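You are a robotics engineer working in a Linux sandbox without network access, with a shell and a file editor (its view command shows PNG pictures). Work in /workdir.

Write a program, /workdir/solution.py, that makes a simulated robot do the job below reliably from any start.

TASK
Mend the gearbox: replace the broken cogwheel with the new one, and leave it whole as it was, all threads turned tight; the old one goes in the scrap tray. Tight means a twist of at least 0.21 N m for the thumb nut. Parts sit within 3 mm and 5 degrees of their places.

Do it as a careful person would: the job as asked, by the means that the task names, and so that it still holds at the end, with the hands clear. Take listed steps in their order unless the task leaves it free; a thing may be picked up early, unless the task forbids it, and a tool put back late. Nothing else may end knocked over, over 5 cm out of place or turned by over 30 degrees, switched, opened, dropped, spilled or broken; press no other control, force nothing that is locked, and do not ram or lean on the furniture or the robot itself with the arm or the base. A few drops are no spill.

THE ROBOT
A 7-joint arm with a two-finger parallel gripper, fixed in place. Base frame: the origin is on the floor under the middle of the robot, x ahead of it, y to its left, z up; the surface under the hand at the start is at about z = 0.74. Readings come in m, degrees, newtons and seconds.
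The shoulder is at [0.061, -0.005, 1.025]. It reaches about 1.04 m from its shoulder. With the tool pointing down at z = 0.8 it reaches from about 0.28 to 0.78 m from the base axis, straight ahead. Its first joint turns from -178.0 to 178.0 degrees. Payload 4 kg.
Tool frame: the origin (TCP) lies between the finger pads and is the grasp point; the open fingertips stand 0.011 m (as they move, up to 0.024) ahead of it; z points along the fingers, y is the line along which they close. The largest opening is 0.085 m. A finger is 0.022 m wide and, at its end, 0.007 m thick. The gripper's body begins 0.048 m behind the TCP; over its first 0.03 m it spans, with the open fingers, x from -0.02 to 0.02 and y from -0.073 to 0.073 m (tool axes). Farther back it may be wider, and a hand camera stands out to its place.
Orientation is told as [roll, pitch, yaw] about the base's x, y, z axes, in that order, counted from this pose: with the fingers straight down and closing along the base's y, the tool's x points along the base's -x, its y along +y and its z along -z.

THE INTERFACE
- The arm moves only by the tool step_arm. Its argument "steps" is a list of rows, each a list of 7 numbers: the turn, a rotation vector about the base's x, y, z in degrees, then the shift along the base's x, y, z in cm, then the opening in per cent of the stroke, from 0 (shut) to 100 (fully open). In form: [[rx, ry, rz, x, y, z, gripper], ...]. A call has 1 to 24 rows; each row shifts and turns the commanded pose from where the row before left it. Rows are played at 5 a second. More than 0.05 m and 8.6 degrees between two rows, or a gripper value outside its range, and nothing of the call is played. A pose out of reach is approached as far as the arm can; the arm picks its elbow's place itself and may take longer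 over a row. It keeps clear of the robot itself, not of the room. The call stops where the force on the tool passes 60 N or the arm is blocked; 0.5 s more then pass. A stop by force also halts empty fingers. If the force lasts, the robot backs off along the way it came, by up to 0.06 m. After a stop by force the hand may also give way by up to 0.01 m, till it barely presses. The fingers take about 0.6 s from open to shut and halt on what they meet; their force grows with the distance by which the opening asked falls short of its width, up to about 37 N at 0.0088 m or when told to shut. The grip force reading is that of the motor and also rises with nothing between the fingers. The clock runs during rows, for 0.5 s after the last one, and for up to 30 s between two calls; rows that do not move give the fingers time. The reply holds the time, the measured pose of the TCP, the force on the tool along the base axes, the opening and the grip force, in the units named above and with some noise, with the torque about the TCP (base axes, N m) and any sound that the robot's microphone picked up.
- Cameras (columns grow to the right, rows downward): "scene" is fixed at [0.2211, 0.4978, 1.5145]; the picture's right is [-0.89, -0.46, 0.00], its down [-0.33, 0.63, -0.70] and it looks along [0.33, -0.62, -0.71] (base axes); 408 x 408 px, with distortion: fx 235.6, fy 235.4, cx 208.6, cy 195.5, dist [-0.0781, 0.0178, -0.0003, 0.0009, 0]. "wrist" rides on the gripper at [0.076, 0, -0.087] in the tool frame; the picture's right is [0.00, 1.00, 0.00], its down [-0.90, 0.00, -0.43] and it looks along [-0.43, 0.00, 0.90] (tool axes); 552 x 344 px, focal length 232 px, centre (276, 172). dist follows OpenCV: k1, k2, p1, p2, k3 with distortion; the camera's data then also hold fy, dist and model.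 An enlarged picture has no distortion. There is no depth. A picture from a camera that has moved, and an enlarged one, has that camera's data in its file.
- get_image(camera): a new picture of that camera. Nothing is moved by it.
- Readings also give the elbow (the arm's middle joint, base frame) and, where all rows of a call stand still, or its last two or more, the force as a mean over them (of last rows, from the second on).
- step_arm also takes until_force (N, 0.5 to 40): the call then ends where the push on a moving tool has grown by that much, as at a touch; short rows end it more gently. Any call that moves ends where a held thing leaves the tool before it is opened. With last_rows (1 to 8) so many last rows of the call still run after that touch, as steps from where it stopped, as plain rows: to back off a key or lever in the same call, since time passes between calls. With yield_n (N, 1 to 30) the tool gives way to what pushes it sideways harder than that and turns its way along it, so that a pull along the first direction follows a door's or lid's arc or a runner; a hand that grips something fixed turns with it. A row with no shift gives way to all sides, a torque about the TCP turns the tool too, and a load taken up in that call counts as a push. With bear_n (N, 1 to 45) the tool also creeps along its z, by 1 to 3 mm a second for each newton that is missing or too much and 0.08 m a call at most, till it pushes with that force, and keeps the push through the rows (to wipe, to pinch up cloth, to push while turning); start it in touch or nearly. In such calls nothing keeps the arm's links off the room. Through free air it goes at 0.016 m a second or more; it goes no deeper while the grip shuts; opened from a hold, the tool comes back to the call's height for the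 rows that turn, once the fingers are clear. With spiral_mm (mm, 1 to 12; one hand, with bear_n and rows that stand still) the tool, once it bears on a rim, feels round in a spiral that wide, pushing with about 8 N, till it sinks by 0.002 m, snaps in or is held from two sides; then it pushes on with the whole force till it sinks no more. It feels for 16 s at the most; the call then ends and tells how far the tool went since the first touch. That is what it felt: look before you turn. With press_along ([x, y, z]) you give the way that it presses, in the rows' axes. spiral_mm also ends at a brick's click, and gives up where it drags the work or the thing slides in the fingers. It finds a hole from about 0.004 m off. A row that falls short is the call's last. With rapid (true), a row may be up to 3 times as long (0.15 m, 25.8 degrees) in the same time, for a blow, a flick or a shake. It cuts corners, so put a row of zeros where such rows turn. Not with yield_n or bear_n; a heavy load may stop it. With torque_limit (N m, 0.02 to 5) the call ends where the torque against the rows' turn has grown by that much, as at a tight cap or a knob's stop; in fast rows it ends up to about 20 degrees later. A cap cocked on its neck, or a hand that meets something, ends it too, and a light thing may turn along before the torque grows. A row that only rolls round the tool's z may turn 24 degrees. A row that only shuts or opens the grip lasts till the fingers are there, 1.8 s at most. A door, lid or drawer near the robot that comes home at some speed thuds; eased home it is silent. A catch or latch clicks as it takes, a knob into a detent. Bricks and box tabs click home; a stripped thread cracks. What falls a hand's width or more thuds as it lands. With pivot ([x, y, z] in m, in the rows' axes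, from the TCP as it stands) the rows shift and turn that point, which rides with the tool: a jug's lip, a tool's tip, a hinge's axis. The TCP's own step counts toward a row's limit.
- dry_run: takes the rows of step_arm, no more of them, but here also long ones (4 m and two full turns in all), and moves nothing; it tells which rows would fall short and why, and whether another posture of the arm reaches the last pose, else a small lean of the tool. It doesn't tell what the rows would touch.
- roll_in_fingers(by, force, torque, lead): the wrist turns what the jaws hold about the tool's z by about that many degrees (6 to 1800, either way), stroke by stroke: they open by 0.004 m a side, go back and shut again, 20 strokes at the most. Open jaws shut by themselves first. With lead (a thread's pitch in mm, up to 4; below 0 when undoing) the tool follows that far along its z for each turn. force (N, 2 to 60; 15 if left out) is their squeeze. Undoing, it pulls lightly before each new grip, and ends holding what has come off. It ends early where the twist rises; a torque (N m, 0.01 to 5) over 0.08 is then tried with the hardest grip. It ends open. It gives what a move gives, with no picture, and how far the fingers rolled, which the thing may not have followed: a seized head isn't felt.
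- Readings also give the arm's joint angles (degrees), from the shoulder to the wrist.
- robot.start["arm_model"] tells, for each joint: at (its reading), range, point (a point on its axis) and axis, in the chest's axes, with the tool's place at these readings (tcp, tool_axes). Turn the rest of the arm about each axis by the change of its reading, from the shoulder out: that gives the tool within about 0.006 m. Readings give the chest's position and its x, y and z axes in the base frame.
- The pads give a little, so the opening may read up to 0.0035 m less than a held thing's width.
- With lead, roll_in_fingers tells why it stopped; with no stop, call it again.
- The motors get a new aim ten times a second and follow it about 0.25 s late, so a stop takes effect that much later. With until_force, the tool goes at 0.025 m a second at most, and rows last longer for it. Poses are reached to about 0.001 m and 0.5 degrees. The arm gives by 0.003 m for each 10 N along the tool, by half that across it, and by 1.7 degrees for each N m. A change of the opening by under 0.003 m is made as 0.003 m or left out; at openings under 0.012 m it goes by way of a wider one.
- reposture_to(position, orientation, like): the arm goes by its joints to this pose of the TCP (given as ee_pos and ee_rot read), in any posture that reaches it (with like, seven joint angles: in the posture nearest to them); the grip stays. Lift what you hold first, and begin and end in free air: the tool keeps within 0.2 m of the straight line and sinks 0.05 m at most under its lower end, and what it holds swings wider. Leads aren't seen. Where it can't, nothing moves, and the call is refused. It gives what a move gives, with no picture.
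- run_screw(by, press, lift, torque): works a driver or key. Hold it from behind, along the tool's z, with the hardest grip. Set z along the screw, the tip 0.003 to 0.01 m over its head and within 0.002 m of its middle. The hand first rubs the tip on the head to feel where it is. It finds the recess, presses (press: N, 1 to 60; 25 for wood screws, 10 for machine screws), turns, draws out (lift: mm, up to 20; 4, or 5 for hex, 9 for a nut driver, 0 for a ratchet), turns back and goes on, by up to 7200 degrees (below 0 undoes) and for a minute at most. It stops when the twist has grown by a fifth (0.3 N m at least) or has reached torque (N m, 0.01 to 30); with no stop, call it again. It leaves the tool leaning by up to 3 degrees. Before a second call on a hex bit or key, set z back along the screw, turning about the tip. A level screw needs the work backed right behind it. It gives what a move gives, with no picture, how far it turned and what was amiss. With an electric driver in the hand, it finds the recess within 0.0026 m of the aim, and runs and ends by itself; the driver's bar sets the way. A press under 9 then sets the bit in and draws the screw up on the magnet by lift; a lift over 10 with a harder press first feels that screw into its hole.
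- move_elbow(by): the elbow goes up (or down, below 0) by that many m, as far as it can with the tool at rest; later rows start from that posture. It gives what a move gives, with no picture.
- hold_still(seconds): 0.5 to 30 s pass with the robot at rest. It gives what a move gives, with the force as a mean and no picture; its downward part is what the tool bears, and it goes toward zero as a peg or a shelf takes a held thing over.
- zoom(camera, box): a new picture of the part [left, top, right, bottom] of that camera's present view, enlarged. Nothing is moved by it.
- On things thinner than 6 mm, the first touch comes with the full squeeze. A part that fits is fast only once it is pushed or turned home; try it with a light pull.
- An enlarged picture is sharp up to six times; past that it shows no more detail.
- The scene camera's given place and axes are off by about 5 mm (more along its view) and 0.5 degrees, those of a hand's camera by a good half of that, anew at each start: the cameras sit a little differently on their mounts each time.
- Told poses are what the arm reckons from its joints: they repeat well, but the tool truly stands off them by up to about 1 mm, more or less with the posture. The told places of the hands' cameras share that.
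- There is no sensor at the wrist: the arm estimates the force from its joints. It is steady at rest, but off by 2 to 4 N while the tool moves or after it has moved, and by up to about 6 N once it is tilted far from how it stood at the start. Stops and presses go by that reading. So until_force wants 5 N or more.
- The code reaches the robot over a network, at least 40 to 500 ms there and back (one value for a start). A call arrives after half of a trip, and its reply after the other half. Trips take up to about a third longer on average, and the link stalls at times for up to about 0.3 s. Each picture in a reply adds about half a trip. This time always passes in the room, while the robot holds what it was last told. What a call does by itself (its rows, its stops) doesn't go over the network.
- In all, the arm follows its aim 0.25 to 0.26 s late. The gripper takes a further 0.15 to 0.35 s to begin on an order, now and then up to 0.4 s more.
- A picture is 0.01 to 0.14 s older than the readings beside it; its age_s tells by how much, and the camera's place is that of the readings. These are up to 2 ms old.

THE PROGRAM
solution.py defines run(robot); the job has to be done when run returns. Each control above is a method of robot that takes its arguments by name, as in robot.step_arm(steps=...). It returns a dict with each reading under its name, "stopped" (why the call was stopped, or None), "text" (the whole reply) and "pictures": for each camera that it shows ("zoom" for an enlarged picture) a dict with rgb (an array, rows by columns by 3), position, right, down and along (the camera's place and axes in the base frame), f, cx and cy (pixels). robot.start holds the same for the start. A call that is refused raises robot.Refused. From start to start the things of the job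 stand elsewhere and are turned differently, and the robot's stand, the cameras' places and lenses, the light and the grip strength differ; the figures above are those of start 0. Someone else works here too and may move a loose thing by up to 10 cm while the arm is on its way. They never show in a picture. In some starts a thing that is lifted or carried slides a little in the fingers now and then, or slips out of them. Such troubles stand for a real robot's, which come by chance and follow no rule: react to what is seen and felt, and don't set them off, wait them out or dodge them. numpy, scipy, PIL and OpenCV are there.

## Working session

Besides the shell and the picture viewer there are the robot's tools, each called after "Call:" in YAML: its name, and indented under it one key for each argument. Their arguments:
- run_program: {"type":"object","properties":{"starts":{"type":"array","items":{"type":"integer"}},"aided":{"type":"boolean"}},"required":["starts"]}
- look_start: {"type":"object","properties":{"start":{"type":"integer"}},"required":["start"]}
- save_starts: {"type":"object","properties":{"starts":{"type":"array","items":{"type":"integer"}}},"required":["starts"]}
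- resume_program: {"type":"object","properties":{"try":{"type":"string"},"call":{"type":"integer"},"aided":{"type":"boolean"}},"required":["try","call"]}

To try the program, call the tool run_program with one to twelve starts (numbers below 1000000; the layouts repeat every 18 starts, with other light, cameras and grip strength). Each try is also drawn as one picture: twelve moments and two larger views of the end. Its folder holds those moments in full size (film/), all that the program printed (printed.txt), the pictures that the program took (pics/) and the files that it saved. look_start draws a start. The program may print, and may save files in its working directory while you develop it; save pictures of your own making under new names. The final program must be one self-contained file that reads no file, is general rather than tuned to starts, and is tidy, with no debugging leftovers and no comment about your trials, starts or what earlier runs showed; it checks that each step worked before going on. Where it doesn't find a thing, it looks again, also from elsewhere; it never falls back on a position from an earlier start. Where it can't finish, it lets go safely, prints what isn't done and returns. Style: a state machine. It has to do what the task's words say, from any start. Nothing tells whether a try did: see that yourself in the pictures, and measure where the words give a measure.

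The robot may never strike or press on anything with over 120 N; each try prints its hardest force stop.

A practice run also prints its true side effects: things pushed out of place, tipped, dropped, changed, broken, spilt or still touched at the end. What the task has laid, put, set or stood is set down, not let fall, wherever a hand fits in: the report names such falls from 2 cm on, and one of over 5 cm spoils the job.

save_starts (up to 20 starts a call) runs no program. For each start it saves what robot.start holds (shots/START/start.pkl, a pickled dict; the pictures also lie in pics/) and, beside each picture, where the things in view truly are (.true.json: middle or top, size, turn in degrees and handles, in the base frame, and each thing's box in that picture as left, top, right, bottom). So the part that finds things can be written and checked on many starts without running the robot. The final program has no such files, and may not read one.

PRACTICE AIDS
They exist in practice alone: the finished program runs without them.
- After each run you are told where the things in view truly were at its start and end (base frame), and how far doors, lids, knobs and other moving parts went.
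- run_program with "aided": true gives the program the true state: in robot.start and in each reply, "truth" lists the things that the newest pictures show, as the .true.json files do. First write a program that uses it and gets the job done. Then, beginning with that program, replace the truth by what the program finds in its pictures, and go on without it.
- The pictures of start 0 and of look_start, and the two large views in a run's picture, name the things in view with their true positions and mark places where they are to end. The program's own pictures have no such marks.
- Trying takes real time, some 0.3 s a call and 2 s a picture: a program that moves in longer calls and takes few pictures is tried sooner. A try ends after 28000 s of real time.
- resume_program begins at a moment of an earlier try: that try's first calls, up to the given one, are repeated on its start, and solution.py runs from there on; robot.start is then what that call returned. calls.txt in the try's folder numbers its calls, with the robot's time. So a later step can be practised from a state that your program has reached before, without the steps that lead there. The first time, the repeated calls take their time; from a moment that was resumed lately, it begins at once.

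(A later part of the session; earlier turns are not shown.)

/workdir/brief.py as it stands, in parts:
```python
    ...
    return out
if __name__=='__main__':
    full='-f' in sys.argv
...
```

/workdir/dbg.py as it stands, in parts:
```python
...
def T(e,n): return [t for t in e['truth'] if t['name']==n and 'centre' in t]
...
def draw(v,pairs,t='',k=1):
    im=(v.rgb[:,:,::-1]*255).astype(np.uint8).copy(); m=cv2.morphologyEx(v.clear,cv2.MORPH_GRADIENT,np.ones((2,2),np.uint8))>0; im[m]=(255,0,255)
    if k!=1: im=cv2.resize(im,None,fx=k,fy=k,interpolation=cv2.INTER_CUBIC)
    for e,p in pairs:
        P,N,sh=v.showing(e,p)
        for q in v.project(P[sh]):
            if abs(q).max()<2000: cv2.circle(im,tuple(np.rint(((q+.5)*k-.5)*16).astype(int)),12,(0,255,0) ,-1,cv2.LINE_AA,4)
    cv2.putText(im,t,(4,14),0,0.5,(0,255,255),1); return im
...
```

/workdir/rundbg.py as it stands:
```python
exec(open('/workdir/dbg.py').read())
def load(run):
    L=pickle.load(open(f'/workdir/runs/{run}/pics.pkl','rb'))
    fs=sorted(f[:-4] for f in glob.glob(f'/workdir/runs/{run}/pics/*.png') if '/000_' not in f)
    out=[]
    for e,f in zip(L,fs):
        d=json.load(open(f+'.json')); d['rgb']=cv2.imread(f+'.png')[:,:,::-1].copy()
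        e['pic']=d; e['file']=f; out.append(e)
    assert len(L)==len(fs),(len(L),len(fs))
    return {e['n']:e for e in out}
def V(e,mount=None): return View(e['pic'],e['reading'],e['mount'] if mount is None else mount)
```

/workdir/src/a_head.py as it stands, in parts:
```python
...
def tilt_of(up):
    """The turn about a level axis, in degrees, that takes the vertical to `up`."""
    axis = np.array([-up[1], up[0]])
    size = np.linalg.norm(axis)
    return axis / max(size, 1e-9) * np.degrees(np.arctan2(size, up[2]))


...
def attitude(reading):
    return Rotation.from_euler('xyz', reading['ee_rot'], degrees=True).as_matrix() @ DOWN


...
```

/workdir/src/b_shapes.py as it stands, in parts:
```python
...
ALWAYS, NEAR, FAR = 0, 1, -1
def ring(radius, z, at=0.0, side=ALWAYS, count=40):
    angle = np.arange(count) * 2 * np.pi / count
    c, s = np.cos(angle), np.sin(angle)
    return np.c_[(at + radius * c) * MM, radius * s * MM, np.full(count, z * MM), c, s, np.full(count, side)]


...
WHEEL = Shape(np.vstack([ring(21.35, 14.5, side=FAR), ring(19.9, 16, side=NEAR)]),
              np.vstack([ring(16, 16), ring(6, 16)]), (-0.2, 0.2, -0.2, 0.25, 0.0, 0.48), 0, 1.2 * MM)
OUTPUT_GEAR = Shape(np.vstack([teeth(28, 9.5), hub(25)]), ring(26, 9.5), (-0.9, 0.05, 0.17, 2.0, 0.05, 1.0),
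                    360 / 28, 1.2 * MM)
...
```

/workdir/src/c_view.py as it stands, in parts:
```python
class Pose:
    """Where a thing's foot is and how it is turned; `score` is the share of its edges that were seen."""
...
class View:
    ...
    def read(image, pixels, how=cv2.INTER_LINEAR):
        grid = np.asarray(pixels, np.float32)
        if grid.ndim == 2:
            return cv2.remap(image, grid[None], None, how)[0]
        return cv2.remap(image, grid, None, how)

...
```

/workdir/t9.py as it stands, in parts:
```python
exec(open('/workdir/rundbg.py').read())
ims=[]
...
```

```bash
cd /workdir && python3 brief.py runs/019_*
```

```text
##### runs/019_start1 875.8 s 477 calls
  calibrate None 13.8 #10  sightings[([0.632,0.012,0.74],0.36),([0.652,-0.068,0.74],0.15)] gearbox [0.6285, 0.0099, 0.74] 285.28 0.83 mount [6.71, -2.53, -4.21, 0.01, -0.14, 0.06]
##### runs/019_start10 595.9 s 390 calls
  calibrate None 12.8 #9  sightings[([0.588,0.16,0.74],0.24),([0.86,0.056,0.74],0.12)] gearbox [0.588, 0.1583, 0.74] 196.56 0.76 mount [-0.56, 1.45, 0.2, 0.09, -0.11, -0.04]
  approach bearing bar 314.1 #165  sightings[([0.588,0.16,0.74],0.24)] s0.69 sightings[([0.588,0.16,0.74],0.24)] s0.69
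  approach bearing bar 324.0 #173  
  park bearing bar 336.7 #182  s0.78 HTrue[0.8,0.2,23.9][-0.5,0.6] s0.62
  grasp output gear 434.7 #262  sNone
  search output gear 439.3 #267  sightings[([0.533,-0.075,0.74],0.32)]
  approach bearing bar 470.0 #294  s0.56
  insert thumb nut 512.9 #330  sightings[([0.588,0.16,0.74],0.24)] s0.62 sightings[([0.588,0.16,0.74],0.24)] s0.65
  insert thumb nut 522.6 #337  sightings[([0.588,0.16,0.74],0.24)] s0.74 sightings[([0.588,0.16,0.74],0.24)] s0.73
  insert thumb nut 533.6 #345  sightings[([0.588,0.16,0.74],0.24)] s0.74 sightings[([0.588,0.16,0.74],0.24)] s0.74
  insert thumb nut 543.6 #352  sightings[([0.588,0.16,0.74],0.24)] s0.69 sightings[([0.588,0.16,0.74],0.24)] s0.69
  insert thumb nut 553.5 #359  sightings[([0.588,0.16,0.74],0.24)] s0.72 sightings[([0.588,0.16,0.74],0.23)] s0.71
  insert thumb nut 564.4 #367  sightings[([0.588,0.16,0.74],0.24)] s0.77 sightings[([0.588,0.16,0.74],0.24)] s0.79
  insert thumb nut 574.1 #374  sightings[([0.588,0.16,0.74],0.24)] s0.85 sightings[([0.588,0.16,0.74],0.24)] s0.85
  insert thumb nut 586.0 #383  sightings[([0.588,0.16,0.74],0.24)] s0.77 sightings[([0.588,0.16,0.74],0.23)] s0.85
  give_up thumb nut 595.9 #390 too many tries with the thumb nut s0.99 HTrue[0.4,0.2,25.6][-0.3,-0.3]
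##### runs/019_start100 920.5 s 481 calls
  calibrate None 21.9 #11  sightings[([0.6,0.164,0.74],0.19),([0.856,0.057,0.74],0.18)] gearbox [0.5883, 0.1581, 0.74] 196.7 0.74 mount [2.59, 0.65, -4.12, -0.07, -0.23, -0.02]
  park bearing bar 365.2 #173  s0.85 HTrue[-0.2,-0.2,24.7][0.2,1.0] s0.55
  lift new cogwheel 455.2 #236  #237:left the tool
  recover new cogwheel 457.0 #237  
  search new cogwheel 458.7 #238  sightings[([0.564,0.485,0.74],0.71),([0.508,0.388,0.74],0.21)]
  approach bearing bar 526.7 #288  s0.63
  insert thumb nut 579.5 #328  s0.97 HTrue[2.4,-0.3,25.7][-0.2,0.3]
##### runs/019_start12 771.6 s 454 calls
  calibrate None 17.6 #9  sightings[([0.56,0.08,0.74],0.2),([0.776,-0.02,0.74],0.09),([0.796,0.168,0.74],0.07)] gearbox [0.5633, 0.0737, 0.74] 209.5 0.83 mount [1.3, -0.97, -5.94, -0.32, -0.12, 0.01]
##### runs/019_start17 1025.1 s 528 calls
  calibrate None 19.3 #12  sightings[([0.68,0.036,0.74],0.34)] gearbox [0.6831, 0.0278, 0.74] 284.75 0.83 mount [-1.29, -0.26, -5.01, -0.11, -0.31, 0.0]
  park thumb nut 199.0 #94  s0.93 HTrue[-0.0,0.1,26.8][-0.3,0.2] #98:left the tool #98:thud
  recover thumb nut 204.4 #98  
  search thumb nut 206.3 #99  sightings[([0.588,0.412,0.74],0.95),([0.593,0.42,0.74],0.23)]
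  park bearing bar 404.2 #196  s0.63 HTrue[1.3,-0.2,25.5][0.8,0.1] s0.9
  grasp thumb nut 595.7 #327  sNone
  search thumb nut 599.0 #330  sightings[([0.638,0.345,0.74],0.87),([0.637,0.354,0.74],0.27)]
  insert hand wheel 960.1 #486  s0.48 s0.55 s0.56 HTrue[-2.9,-0.2,23.6][9.1,-0.9]
  regrip hand wheel 967.5 #491  s0.47 s0.52 s0.45 s0.5 s0.55 HTrue[-4.5,-0.0,19.3][28.1,-0.9]
##### runs/019_start2 956.7 s 522 calls
  calibrate None 13.0 #9  sightings[([0.68,-0.032,0.74],0.3)] gearbox [0.6782, -0.0376, 0.74] 274.77 0.86 mount [-1.85, -2.08, -0.15, 0.13, -0.36, 0.06]
  park thumb nut 328.2 #156  #158:left the tool #158:thud
  recover thumb nut 334.5 #158  
  search thumb nut 336.1 #159  sightings[([0.595,-0.349,0.74],0.91),([0.608,-0.477,0.74],0.4),([0.817,-0.381,0.74],0.27),([0.716,-0.264,0.74],0.27)]
  lift thumb nut 355.5 #171  #172:left the tool
  recover thumb nut 357.2 #172  
  search thumb nut 358.9 #173  sightings[([0.594,-0.347,0.74],0.93),([0.608,-0.477,0.74],0.41),([0.816,-0.265,0.74],0.3),([0.816,-0.381,0.74],0.27)]
  insert hand wheel 899.2 #480  s0.48 s0.51 s0.49 s0.31 s0.44 s0.18 s0.63 HTrue[-4.5,0.1,22.1][28.6,0.0]
  regrip hand wheel 906.3 #485  s0.75 HTrue[-4.3,-0.2,21.8][28.2,-0.0]
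##### runs/019_start4 824.0 s 464 calls
  calibrate None 16.9 #9  sightings[([0.636,-0.056,0.74],0.27)] gearbox [0.6311, -0.0592, 0.74] 235.33 0.85 mount [0.31, -2.59, -1.89, 0.08, -0.16, 0.05]
##### runs/019_start5 826.1 s 471 calls
  calibrate None 17.3 #9  sightings[([0.58,-0.2,0.74],0.33)] gearbox [0.58, -0.2061, 0.74] 287.11 0.89 mount [2.76, -1.36, 1.63, -0.07, -0.5, 0.03]
##### runs/019_start6 778.1 s 471 calls
  calibrate None 19.8 #11  sightings[([0.552,-0.004,0.74],0.3)] gearbox [0.5552, -0.0082, 0.74] 281.67 0.87 mount [0.48, 2.35, 0.92, -0.02, -0.36, -0.06]
##### runs/019_start7 760.0 s 455 calls
  calibrate None 13.4 #10  sightings[([0.584,0.105,0.74],0.27),([0.796,0.097,0.74],0.1),([0.536,0.049,0.74],0.09)] gearbox [0.5827, 0.1029, 0.74] 229.94 0.79 mount [-3.52, 0.58, 2.36, 0.05, -0.16, -0.03]
##### runs/019_start8 458.0 s 265 calls
  calibrate None 19.8 #12  sightings[([0.68,-0.003,0.74],0.34)] gearbox [0.6865, -0.0019, 0.74] 288.19 0.82 mount [3.94, -0.32, -5.53, -0.09, 0.13, -0.03]
  pull broken cogwheel 380.5 #217  #218:left the tool
  recover broken cogwheel 382.7 #218  
  search broken cogwheel 384.3 #219  sightings[([0.691,-0.015,0.74],0.3)]
  approach broken cogwheel 391.1 #223  s0.27
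  search broken cogwheel 398.2 #227  sightings[([0.692,-0.01,0.74],0.33)]
  approach broken cogwheel 405.8 #231  s0.27
  search broken cogwheel 412.8 #235  sightings[([0.697,-0.015,0.74],0.27)]
  approach broken cogwheel 428.1 #247  s0.27
  search broken cogwheel 434.1 #249  sightings[([0.693,-0.008,0.74],0.3)]
  approach broken cogwheel 450.9 #262  s0.26
  search broken cogwheel 458.0 #265  
  give_up broken cogwheel 458.0 #265 the broken cogwheel was not found 
##### runs/019_start9 837.9 s 461 calls
  calibrate None 17.5 #13  sightings[([0.616,0.035,0.74],0.28),([0.86,0.12,0.74],0.08),([0.864,-0.049,0.74],0.08)] gearbox [0.6201, 0.0374, 0.74] 307.22 0.84 mount [-0.15, 2.46, -2.0, -0.01, 0.06, -0.05]
  park bearing bar 344.5 #178  s0.59 HTrue[1.8,0.5,28.7][1.5,-2.0] s0.96
```

```bash
cd /workdir && cat > t10.py <<'EOF'
exec(open('/workdir/rundbg.py').read())
import sys
def show(items,out,cols=3):
    ims=[]
    for run,n in items:
        E=load(run); k=min(q for q in E if q>=n); e=E[k]
        im=e['pic']['rgb'][:,:,::-1].copy()
        if im.shape[:2]!=(344,552):
            s=min(344/im.shape[0],552/im.shape[1]); im=cv2.resize(im,None,fx=s,fy=s,interpolation=cv2.INTER_AREA); c=np.zeros((344,552,3),np.uint8); c[:im.shape[0],:im.shape[1]]=im[:344,:552]; im=c
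        cv2.putText(im,f"{run} #{k} {e['state']}",(4,14),0,0.5,(0,0,255),1); ims.append(im)
        nm=(e['part'] or '').replace('new ','')
        print(run,k,e['state'],e['part'],e['reading']['ee_pos'],e['reading']['width'],[(t['centre'],t['yaw'],t['tilt']) for t in T(e,nm)] if e['truth'] else '')
    while len(ims)%cols: ims.append(np.zeros((344,552,3),np.uint8))
    cv2.imwrite(out,np.vstack([np.hstack(ims[i:i+cols]) for i in range(0,len(ims),cols)]))
if __name__=='__main__':
    show([(a.split(':')[0],int(a.split(':')[1])) for a in sys.argv[1:]],'v/a.png')
EOF
python3 t10.py 019_start10:331 019_start10:166 019_start10:263 019_start17:487 019_start17:490 019_start17:492 019_start2:481 019_start2:484 019_start17:328; grep -E "^    #(48[0-9]|49[0-6]) " runs/019_start17/log.txt | cut -c1-150
```

```text
019_start10 332 insert thumb nut [0.6987, 0.1913, 0.8634] 0.0275 [([0.699, 0.191, 0.845], 136.0, 0), ([0.447, -0.098, 0.747], 135.0, 0)]
019_start10 168 approach bearing bar [0.5875, 0.1589, 0.8717] 0.0527 [([0.588, 0.158, 0.801], -163.0, 0)]
019_start10 266 grasp output gear [0.5158, -0.0135, 0.7942] 0.0413 [([0.533, -0.075, 0.752], -168.0, 0)]
019_start17 490 insert hand wheel [0.6696, 0.0781, 0.8624] 0.0427 [([0.67, 0.078, 0.85], -76.0, 0)]
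019_start17 490 insert hand wheel [0.6696, 0.0781, 0.8624] 0.0427 [([0.67, 0.078, 0.85], -76.0, 0)]
019_start17 494 regrip hand wheel [0.5835, 0.2257, 0.8598] 0.0425 [([0.584, 0.226, 0.852], 104.0, 0)]
019_start2 484 insert hand wheel [0.6742, 0.0143, 0.8612] 0.0428 [([0.674, 0.014, 0.85], -85.0, 1)]
019_start2 484 insert hand wheel [0.6742, 0.0143, 0.8612] 0.0428 [([0.674, 0.014, 0.85], -85.0, 1)]
019_start17 329 grasp thumb nut [0.5879, 0.4142, 0.7841] 0.0485 [([0.68, -0.182, 0.747], -135.0, 0)]
    #480 3 951.9 [0.583, 0.2267, 0.783] e [-0.7, 0.4, -0.6] [0.0, 0.3, -75.6] F [-0.0, 1.0, 1.0] w 0.0629 0.1 j [-16.0, 78.0, 70.0] 
    #481 2 953.1 [0.5839, 0.2262, 0.7846] e [0.2, -0.1, 1.0] [-0.1, -0.4, -75.1] F [-1.0, 0.0, 0.0] w 0.0629 0.1 j [-15.0, 78.0, 70.0] 
    #482 zoom [([0.584, 0.226, 0.748], 105.0, 0)]
    #483 2 954.8 [0.5838, 0.2263, 0.7845] e [0.0, -0.3, 0.9] [-0.1, -0.4, -75.1] F [-1.0, 0.0, 0.0] w 0.0629 0.0 j [-15.0, 78.0, 70.0] 
    #484 4 956.6 [0.5838, 0.2264, 0.7648] e [0.0, -0.2, 0.3] [-0.1, -0.4, -75.1] F [-0.0, -0.0, 0.0] w 0.0629 0.1 j [-15.0, 78.0, 70.0] 
    #485 1 958.5 [0.5837, 0.2264, 0.7651] e [-0.1, -0.2, 0.6] [0.0, -0.4, -75.1] F [-0.0, -1.0, 0.0] w 0.0427 39.6 j [-15.0, 78.0, 70.0] 
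    #486 4 960.1 [0.5831, 0.2263, 0.8614] e [-0.7, -0.3, -0.1] [-0.1, -0.4, -75.1] F [-0.0, 0.0, -2.0] w 0.0427 39.7 j [-17.0, 74.0, 72.0] 
    #487 20 964.9 [0.6621, 0.0903, 0.8621] e [-0.0, -1.2, 0.1] [-0.2, -0.4, 121.5] F [-1.0, 1.0, -1.0] w 0.0427 40.1 j [23.0, 65.0, -55.0] 
    #488 3 966.3 [0.67, 0.0768, 0.8618] e [0.1, -1.2, -0.3] [-0.1, -0.3, 105.1] F [-2.0, 1.0, -0.0] w 0.0427 39.1 j [26.0, 63.0, -68.0] 
    #489 2 967.5 [0.6696, 0.0781, 0.8624] e [-0.3, 0.1, 0.3] [0.3, 0.0, 104.6] F [-0.0, 0.0, -0.0] w 0.0427 39.9 j [27.0, 62.0, -70.0] 
    #490 get_image [([0.67, 0.078, 0.85], -76.0, 0)]
    #491 zoom [([0.67, 0.078, 0.85], -76.0, 0)]
    #492 20 973.4 [0.5918, 0.2118, 0.8603] e [-0.0, -0.7, -0.4] [-0.1, 0.1, -91.8] F [-0.0, -2.0, -1.0] w 0.0425 38.7 j [-13.0, 74.0, 60.0] 
    #493 3 974.8 [0.5835, 0.2257, 0.8598] e [-0.5, -0.3, -0.8] [0.0, 0.0, -75.5] F [1.0, -1.0, -0.0] w 0.0425 38.9 j [-17.0, 74.0, 72.0] 
    #494 zoom [([0.584, 0.226, 0.852], 104.0, 0)]
    #495 5 977.3 [0.5857, 0.2201, 0.8015] e [-0.0, -0.6, -0.5] [-1.3, 29.5, -76.0] F [-1.0, 0.0, 0.0] w 0.0425 38.6 j [-34.0, 77.0, 95.0] 
    #496 11 980.1 [0.5859, 0.2203, 0.765] e [0.2, -0.4, 15.0] [-1.3, 29.4, -76.0] F [-1.0, -1.0, 4.0] w 0.0425 38.7 j [-33.0, 77.0, 96.0] ['stopped in
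```

View /workdir/v/a.png

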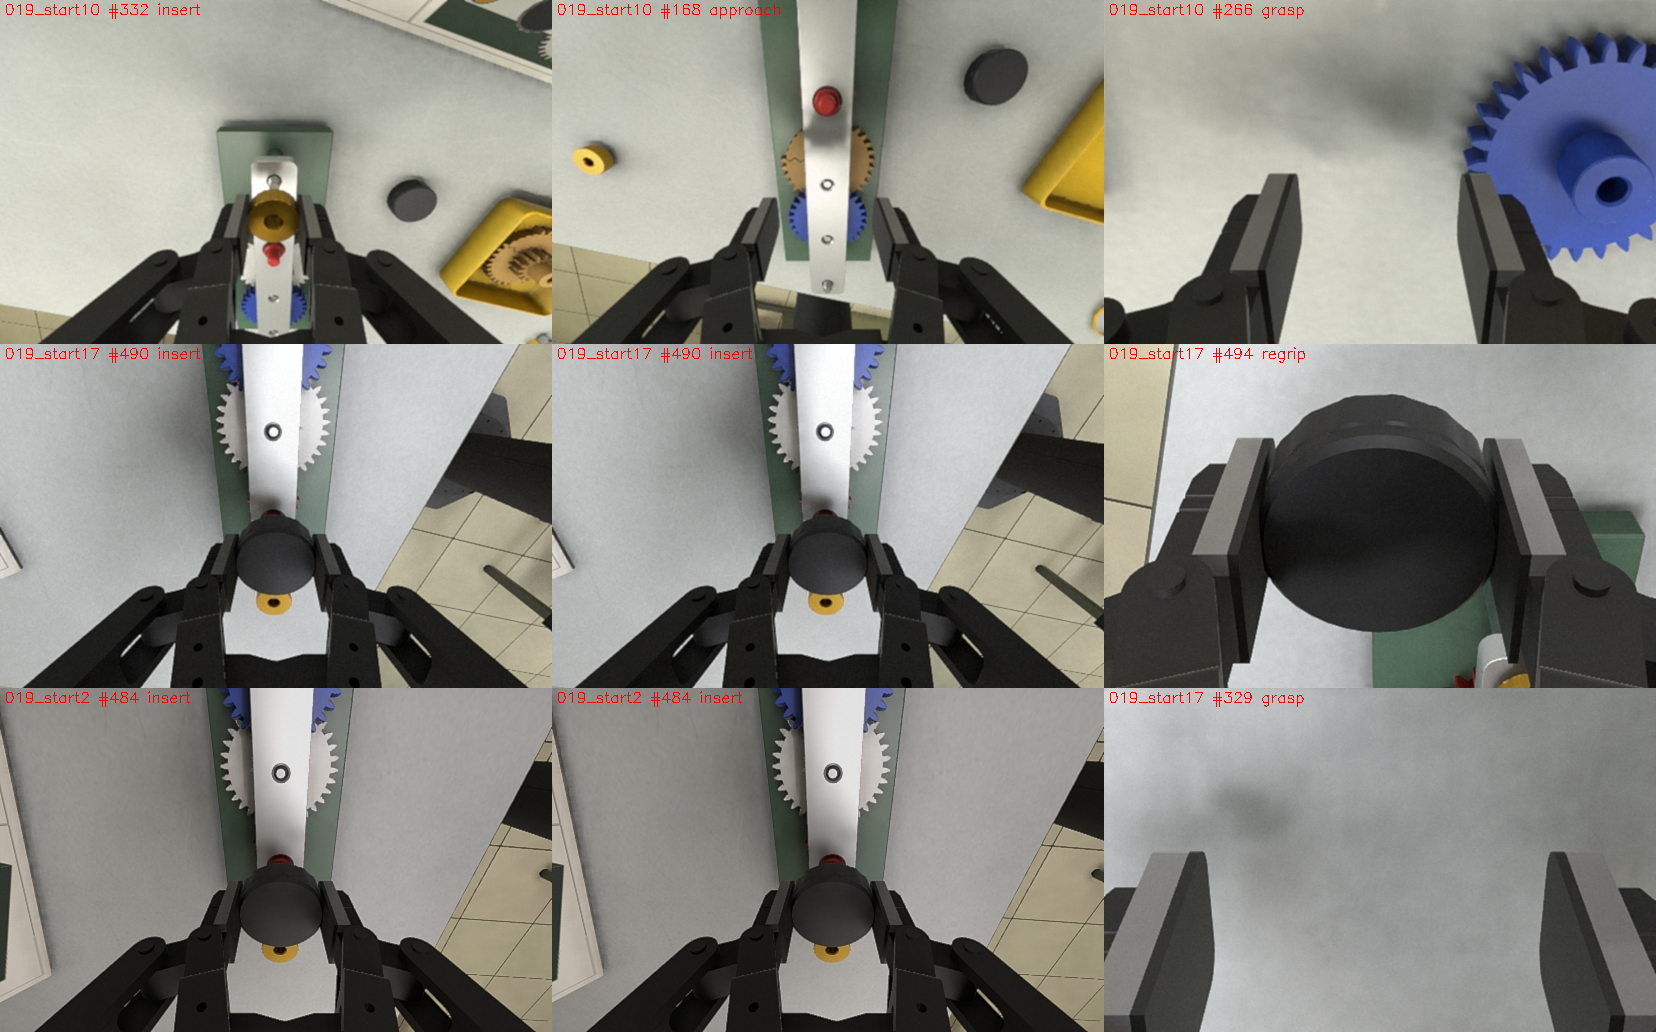

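```bash
cd /workdir && cat > t11.py <<'EOF'
exec(open('/workdir/rundbg.py').read())
import os
data=[]
for run in sorted(os.listdir('runs')):
    if run[:3] not in('017','019'): continue
    E=load(run)
    for n,e in E.items():
        e['run']=run
        if e['kind']=='zoom' or e['part']=='bearing bar':
            if e['state'] in('park','insert','scrap','regrip') and e['hold'] is not None:
                nm=e['part'].replace('new ',''); tcp=np.array(e['reading']['ee_pos']); R=attitude(e['reading'])
                ts=sorted(T(e,nm),key=lambda t:np.linalg.norm(np.array(t['centre'])-tcp))
                if not ts: continue
                t=ts[0]; h={'hand wheel':16,'thumb nut':15,'bearing bar':10,'output gear':25}.get(nm,37)
                if t['centre'][2]<0.80 or np.linalg.norm(np.array(t['centre'])-tcp)>0.05: continue
                off=(np.array(t['centre'])-[0,0,h/2000]-tcp)@R*1000; d=off-e['hold'][0]*1000
                data.append((run,n))
                if abs(d).max()>2.2 or t['tilt']>2: print(run,n,e['state'],e['part'],'true off',off.round(1),'d',d.round(1),'tilt',t['tilt'],'tool tilt',np.linalg.norm(tilt_of(-R[:,2])).round(1))
print(len(data)); pickle.dump(data,open('held.pkl','wb'))
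EOF
python3 t11.py; for s in 17 2 8 100; do grep -E "left the tool" -B1 runs/019_start$s/log.txt | cut -c1-330; done
```

```text
017_start3 203 park output gear true off [-0.4 -0.5 39.8] d [ 0.  -0.   3.1] tilt 0 tool tilt 0.3
017_start3 225 scrap broken cogwheel true off [-0.7  0.1 54.3] d [-0.3  0.5  4.6] tilt 0 tool tilt 0.1
017_start3 398 insert thumb nut true off [-1.1  0.3 28.1] d [-0.4  0.5  2.8] tilt 1 tool tilt 0.3
019_start1 97 park thumb nut true off [ 1.4 -0.9 28.2] d [ 1.2 -1.1  2.2] tilt 0 tool tilt 0.2
019_start10 159 park thumb nut true off [-0.2  0.1 27.8] d [-0.4 -0.   2.6] tilt 0 tool tilt 0.0
019_start100 157 park thumb nut true off [ 0.2 -0.7 28.4] d [ 0.4 -0.4  2.4] tilt 0 tool tilt 0.1
019_start100 331 insert thumb nut true off [ 2.4  0.  26.2] d [ 2.8  0.5 -0.3] tilt 0 tool tilt 0.4
019_start12 93 park thumb nut true off [-0.1  0.3 28.1] d [-0.3  0.5  2.5] tilt 0 tool tilt 0.3
019_start17 238 scrap broken cogwheel true off [-0.4  0.2 50.7] d [-0.7 -0.1 -1.3] tilt 7 tool tilt 6.6
019_start17 491 insert hand wheel true off [ 0.2 -0.5 20.4] d [ 0.1 -0.6 -4.7] tilt 0 tool tilt 0.3
019_start17 494 regrip hand wheel true off [ 0.2  0.6 15.8] d [ 3.   0.8 -7.8] tilt 0 tool tilt 0.0
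019_start2 247 scrap broken cogwheel true off [-1.4  1.3 50.1] d [-1.8  1.1 -0.4] tilt 5 tool tilt 4.6
019_start2 485 insert hand wheel true off [ 0.4  0.2 19.2] d [ 0.1  0.6 -5.2] tilt 1 tool tilt 0.3
019_start2 488 regrip hand wheel true off [-0.4 -0.2 18.9] d [ 4.1 -0.3 -3.2] tilt 1 tool tilt 0.5
019_start4 218 scrap broken cogwheel true off [ 0.6  0.4 50.9] d [ 0.3  0.4 -0.1] tilt 4 tool tilt 4.3
019_start5 223 scrap broken cogwheel true off [-0.2  0.4 49.7] d [-0.7  1.1 -0.4] tilt 3 tool tilt 3.3
019_start6 96 park thumb nut true off [ 0.  -0.2 28.2] d [-0.4 -0.5  2.6] tilt 0 tool tilt 0.1
019_start7 192 park output gear true off [-0.  -0.3 43.2] d [-0.1  0.2  6.8] tilt 0 tool tilt 0.4
019_start8 163 park thumb nut true off [-1.4 -0.  32.5] d [-2.  -0.7  6.3] tilt 0 tool tilt 0.1
019_start9 180 park bearing bar true off [-0.2  0.1 30.2] d [0.  0.1 4.7] tilt 0 tool tilt 0.4
189
      hold True [-0.0, 0.1, 26.8] [-0.3, 0.2]
    #98 3 204.4 [0.5883, 0.4145, 0.8102] e [0.4, 0.5, 0.4] [-0.3, -0.1, -75.4] F [-0.0, -0.0, 0.0] w 0.0 32.0 j [-48.0, 44.0, 48.0] ['heard: thud', 'stopped in row 3: the held thing left the tool; the commanded pose is now the measured one']
    #157 20 333.0 [0.605, -0.3288, 0.8653] e [-0.1, -0.4, 2.2] [0.0, 0.0, 152.4] F [2.0, 2.0, 0.0] w 0.0279 39.0 j [-27.0, 54.0, -8.0] 
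    #158 8 334.5 [0.5887, -0.3636, 0.8655] e [12.7, 26.4, 2.4] [-0.1, 0.0, 119.0] F [1.0, 2.0, 2.0] w 0.0 31.0 j [-19.0, 53.0, -35.0] ['heard: thud', 'stopped in row 5: the held thing left the tool; the commanded pose is now the measured one']
--
== lift thumb nut 355.5 call 171
    #172 4 357.2 [0.595, -0.3494, 0.8636] e [0.2, -0.3, 0.6] [0.3, 0.2, 94.7] F [1.0, 1.0, -0.0] w 0.0 31.2 j [-10.0, 54.0, -57.0] ['stopped in row 4: the held thing left the tool; the commanded pose is now the measured one']
== pull broken cogwheel 380.5 call 217
    #218 12 382.7 [0.6873, -0.0105, 0.8509] e [-0.9, -0.2, -15.4] [0.2, 0.2, 108.1] F [-0.0, 2.0, 1.0] w 0.0 20.1 j [-15.0, 58.0, -78.0] ['stopped in row 9: the held thing left the tool; the commanded pose is now the measured one']
== lift new cogwheel 455.2 call 236
    #237 4 457.0 [0.5624, 0.4936, 0.888] e [0.8, 0.1, 0.7] [-0.1, 0.0, -163.6] F [0.0, 2.0, 0.0] w 0.0 19.8 j [-32.0, 18.0, -34.0] ['stopped in row 4: the held thing left the tool; the commanded pose is now the measured one']
```

```bash
cd /workdir && cat > held.py <<'EOF'
exec(open('/workdir/rundbg.py').read())
SH={'hand wheel':'WHEEL','thumb nut':'NUT','bearing bar':'BAR','output gear':'OUTPUT_GEAR','new cogwheel':'NEW_COG','broken cogwheel':'OLD_COG'}
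HT={'hand wheel':16,'thumb nut':15,'bearing bar':10,'output gear':25,'new cogwheel':37,'broken cogwheel':37}
_C={}
def get(run,n):
    if run not in _C:
        if len(_C)>3: _C.clear()
        _C[run]=load(run)
    e=_C[run][n]; e['run']=run; return e
def truth_pose(e,near=None):
    nm=e['part'].replace('new ',''); tcp=np.array(e['reading']['ee_pos']) if near is None else near
    t=sorted(T(e,nm),key=lambda t:np.linalg.norm(np.array(t['centre'])-tcp))[0]
    return Pose(np.array(t['centre'])-[0,0,HT[e['part']]/2000],t['yaw']),t['tilt']
held=pickle.load(open('held.pkl','rb'))
EOF
cat > t12.py <<'EOF'
exec(open('/workdir/held.py').read())
ims=[]
for run,n in held:
    e=get(run,n)
    if e['part']=='hand wheel' and (e['state']=='insert' or run in('019_start17','019_start2')):
        v=V(e); p,_=truth_pose(e)
        v2=copy(v); v2.rgb=v.rgb**0.6
        im=draw(v2,[(np.vstack([WHEEL.edges,ring(21.35,0,side=NEAR)])[::2],p)],f'{run} {n}')
        h,w=im.shape[:2]; ims.append(cv2.resize(im[:,w//2-h//2:w//2+h//2],(400,400),interpolation=cv2.INTER_CUBIC))
print(len(ims),im.shape)
ims=ims[:16]
while len(ims)%4: ims.append(ims[0]*0)
cv2.imwrite('v/a.png',np.vstack([np.hstack(ims[i:i+4]) for i in range(0,len(ims),4)]))
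EOF
python3 t12.py
```

```text
19 (344, 552, 3)
```

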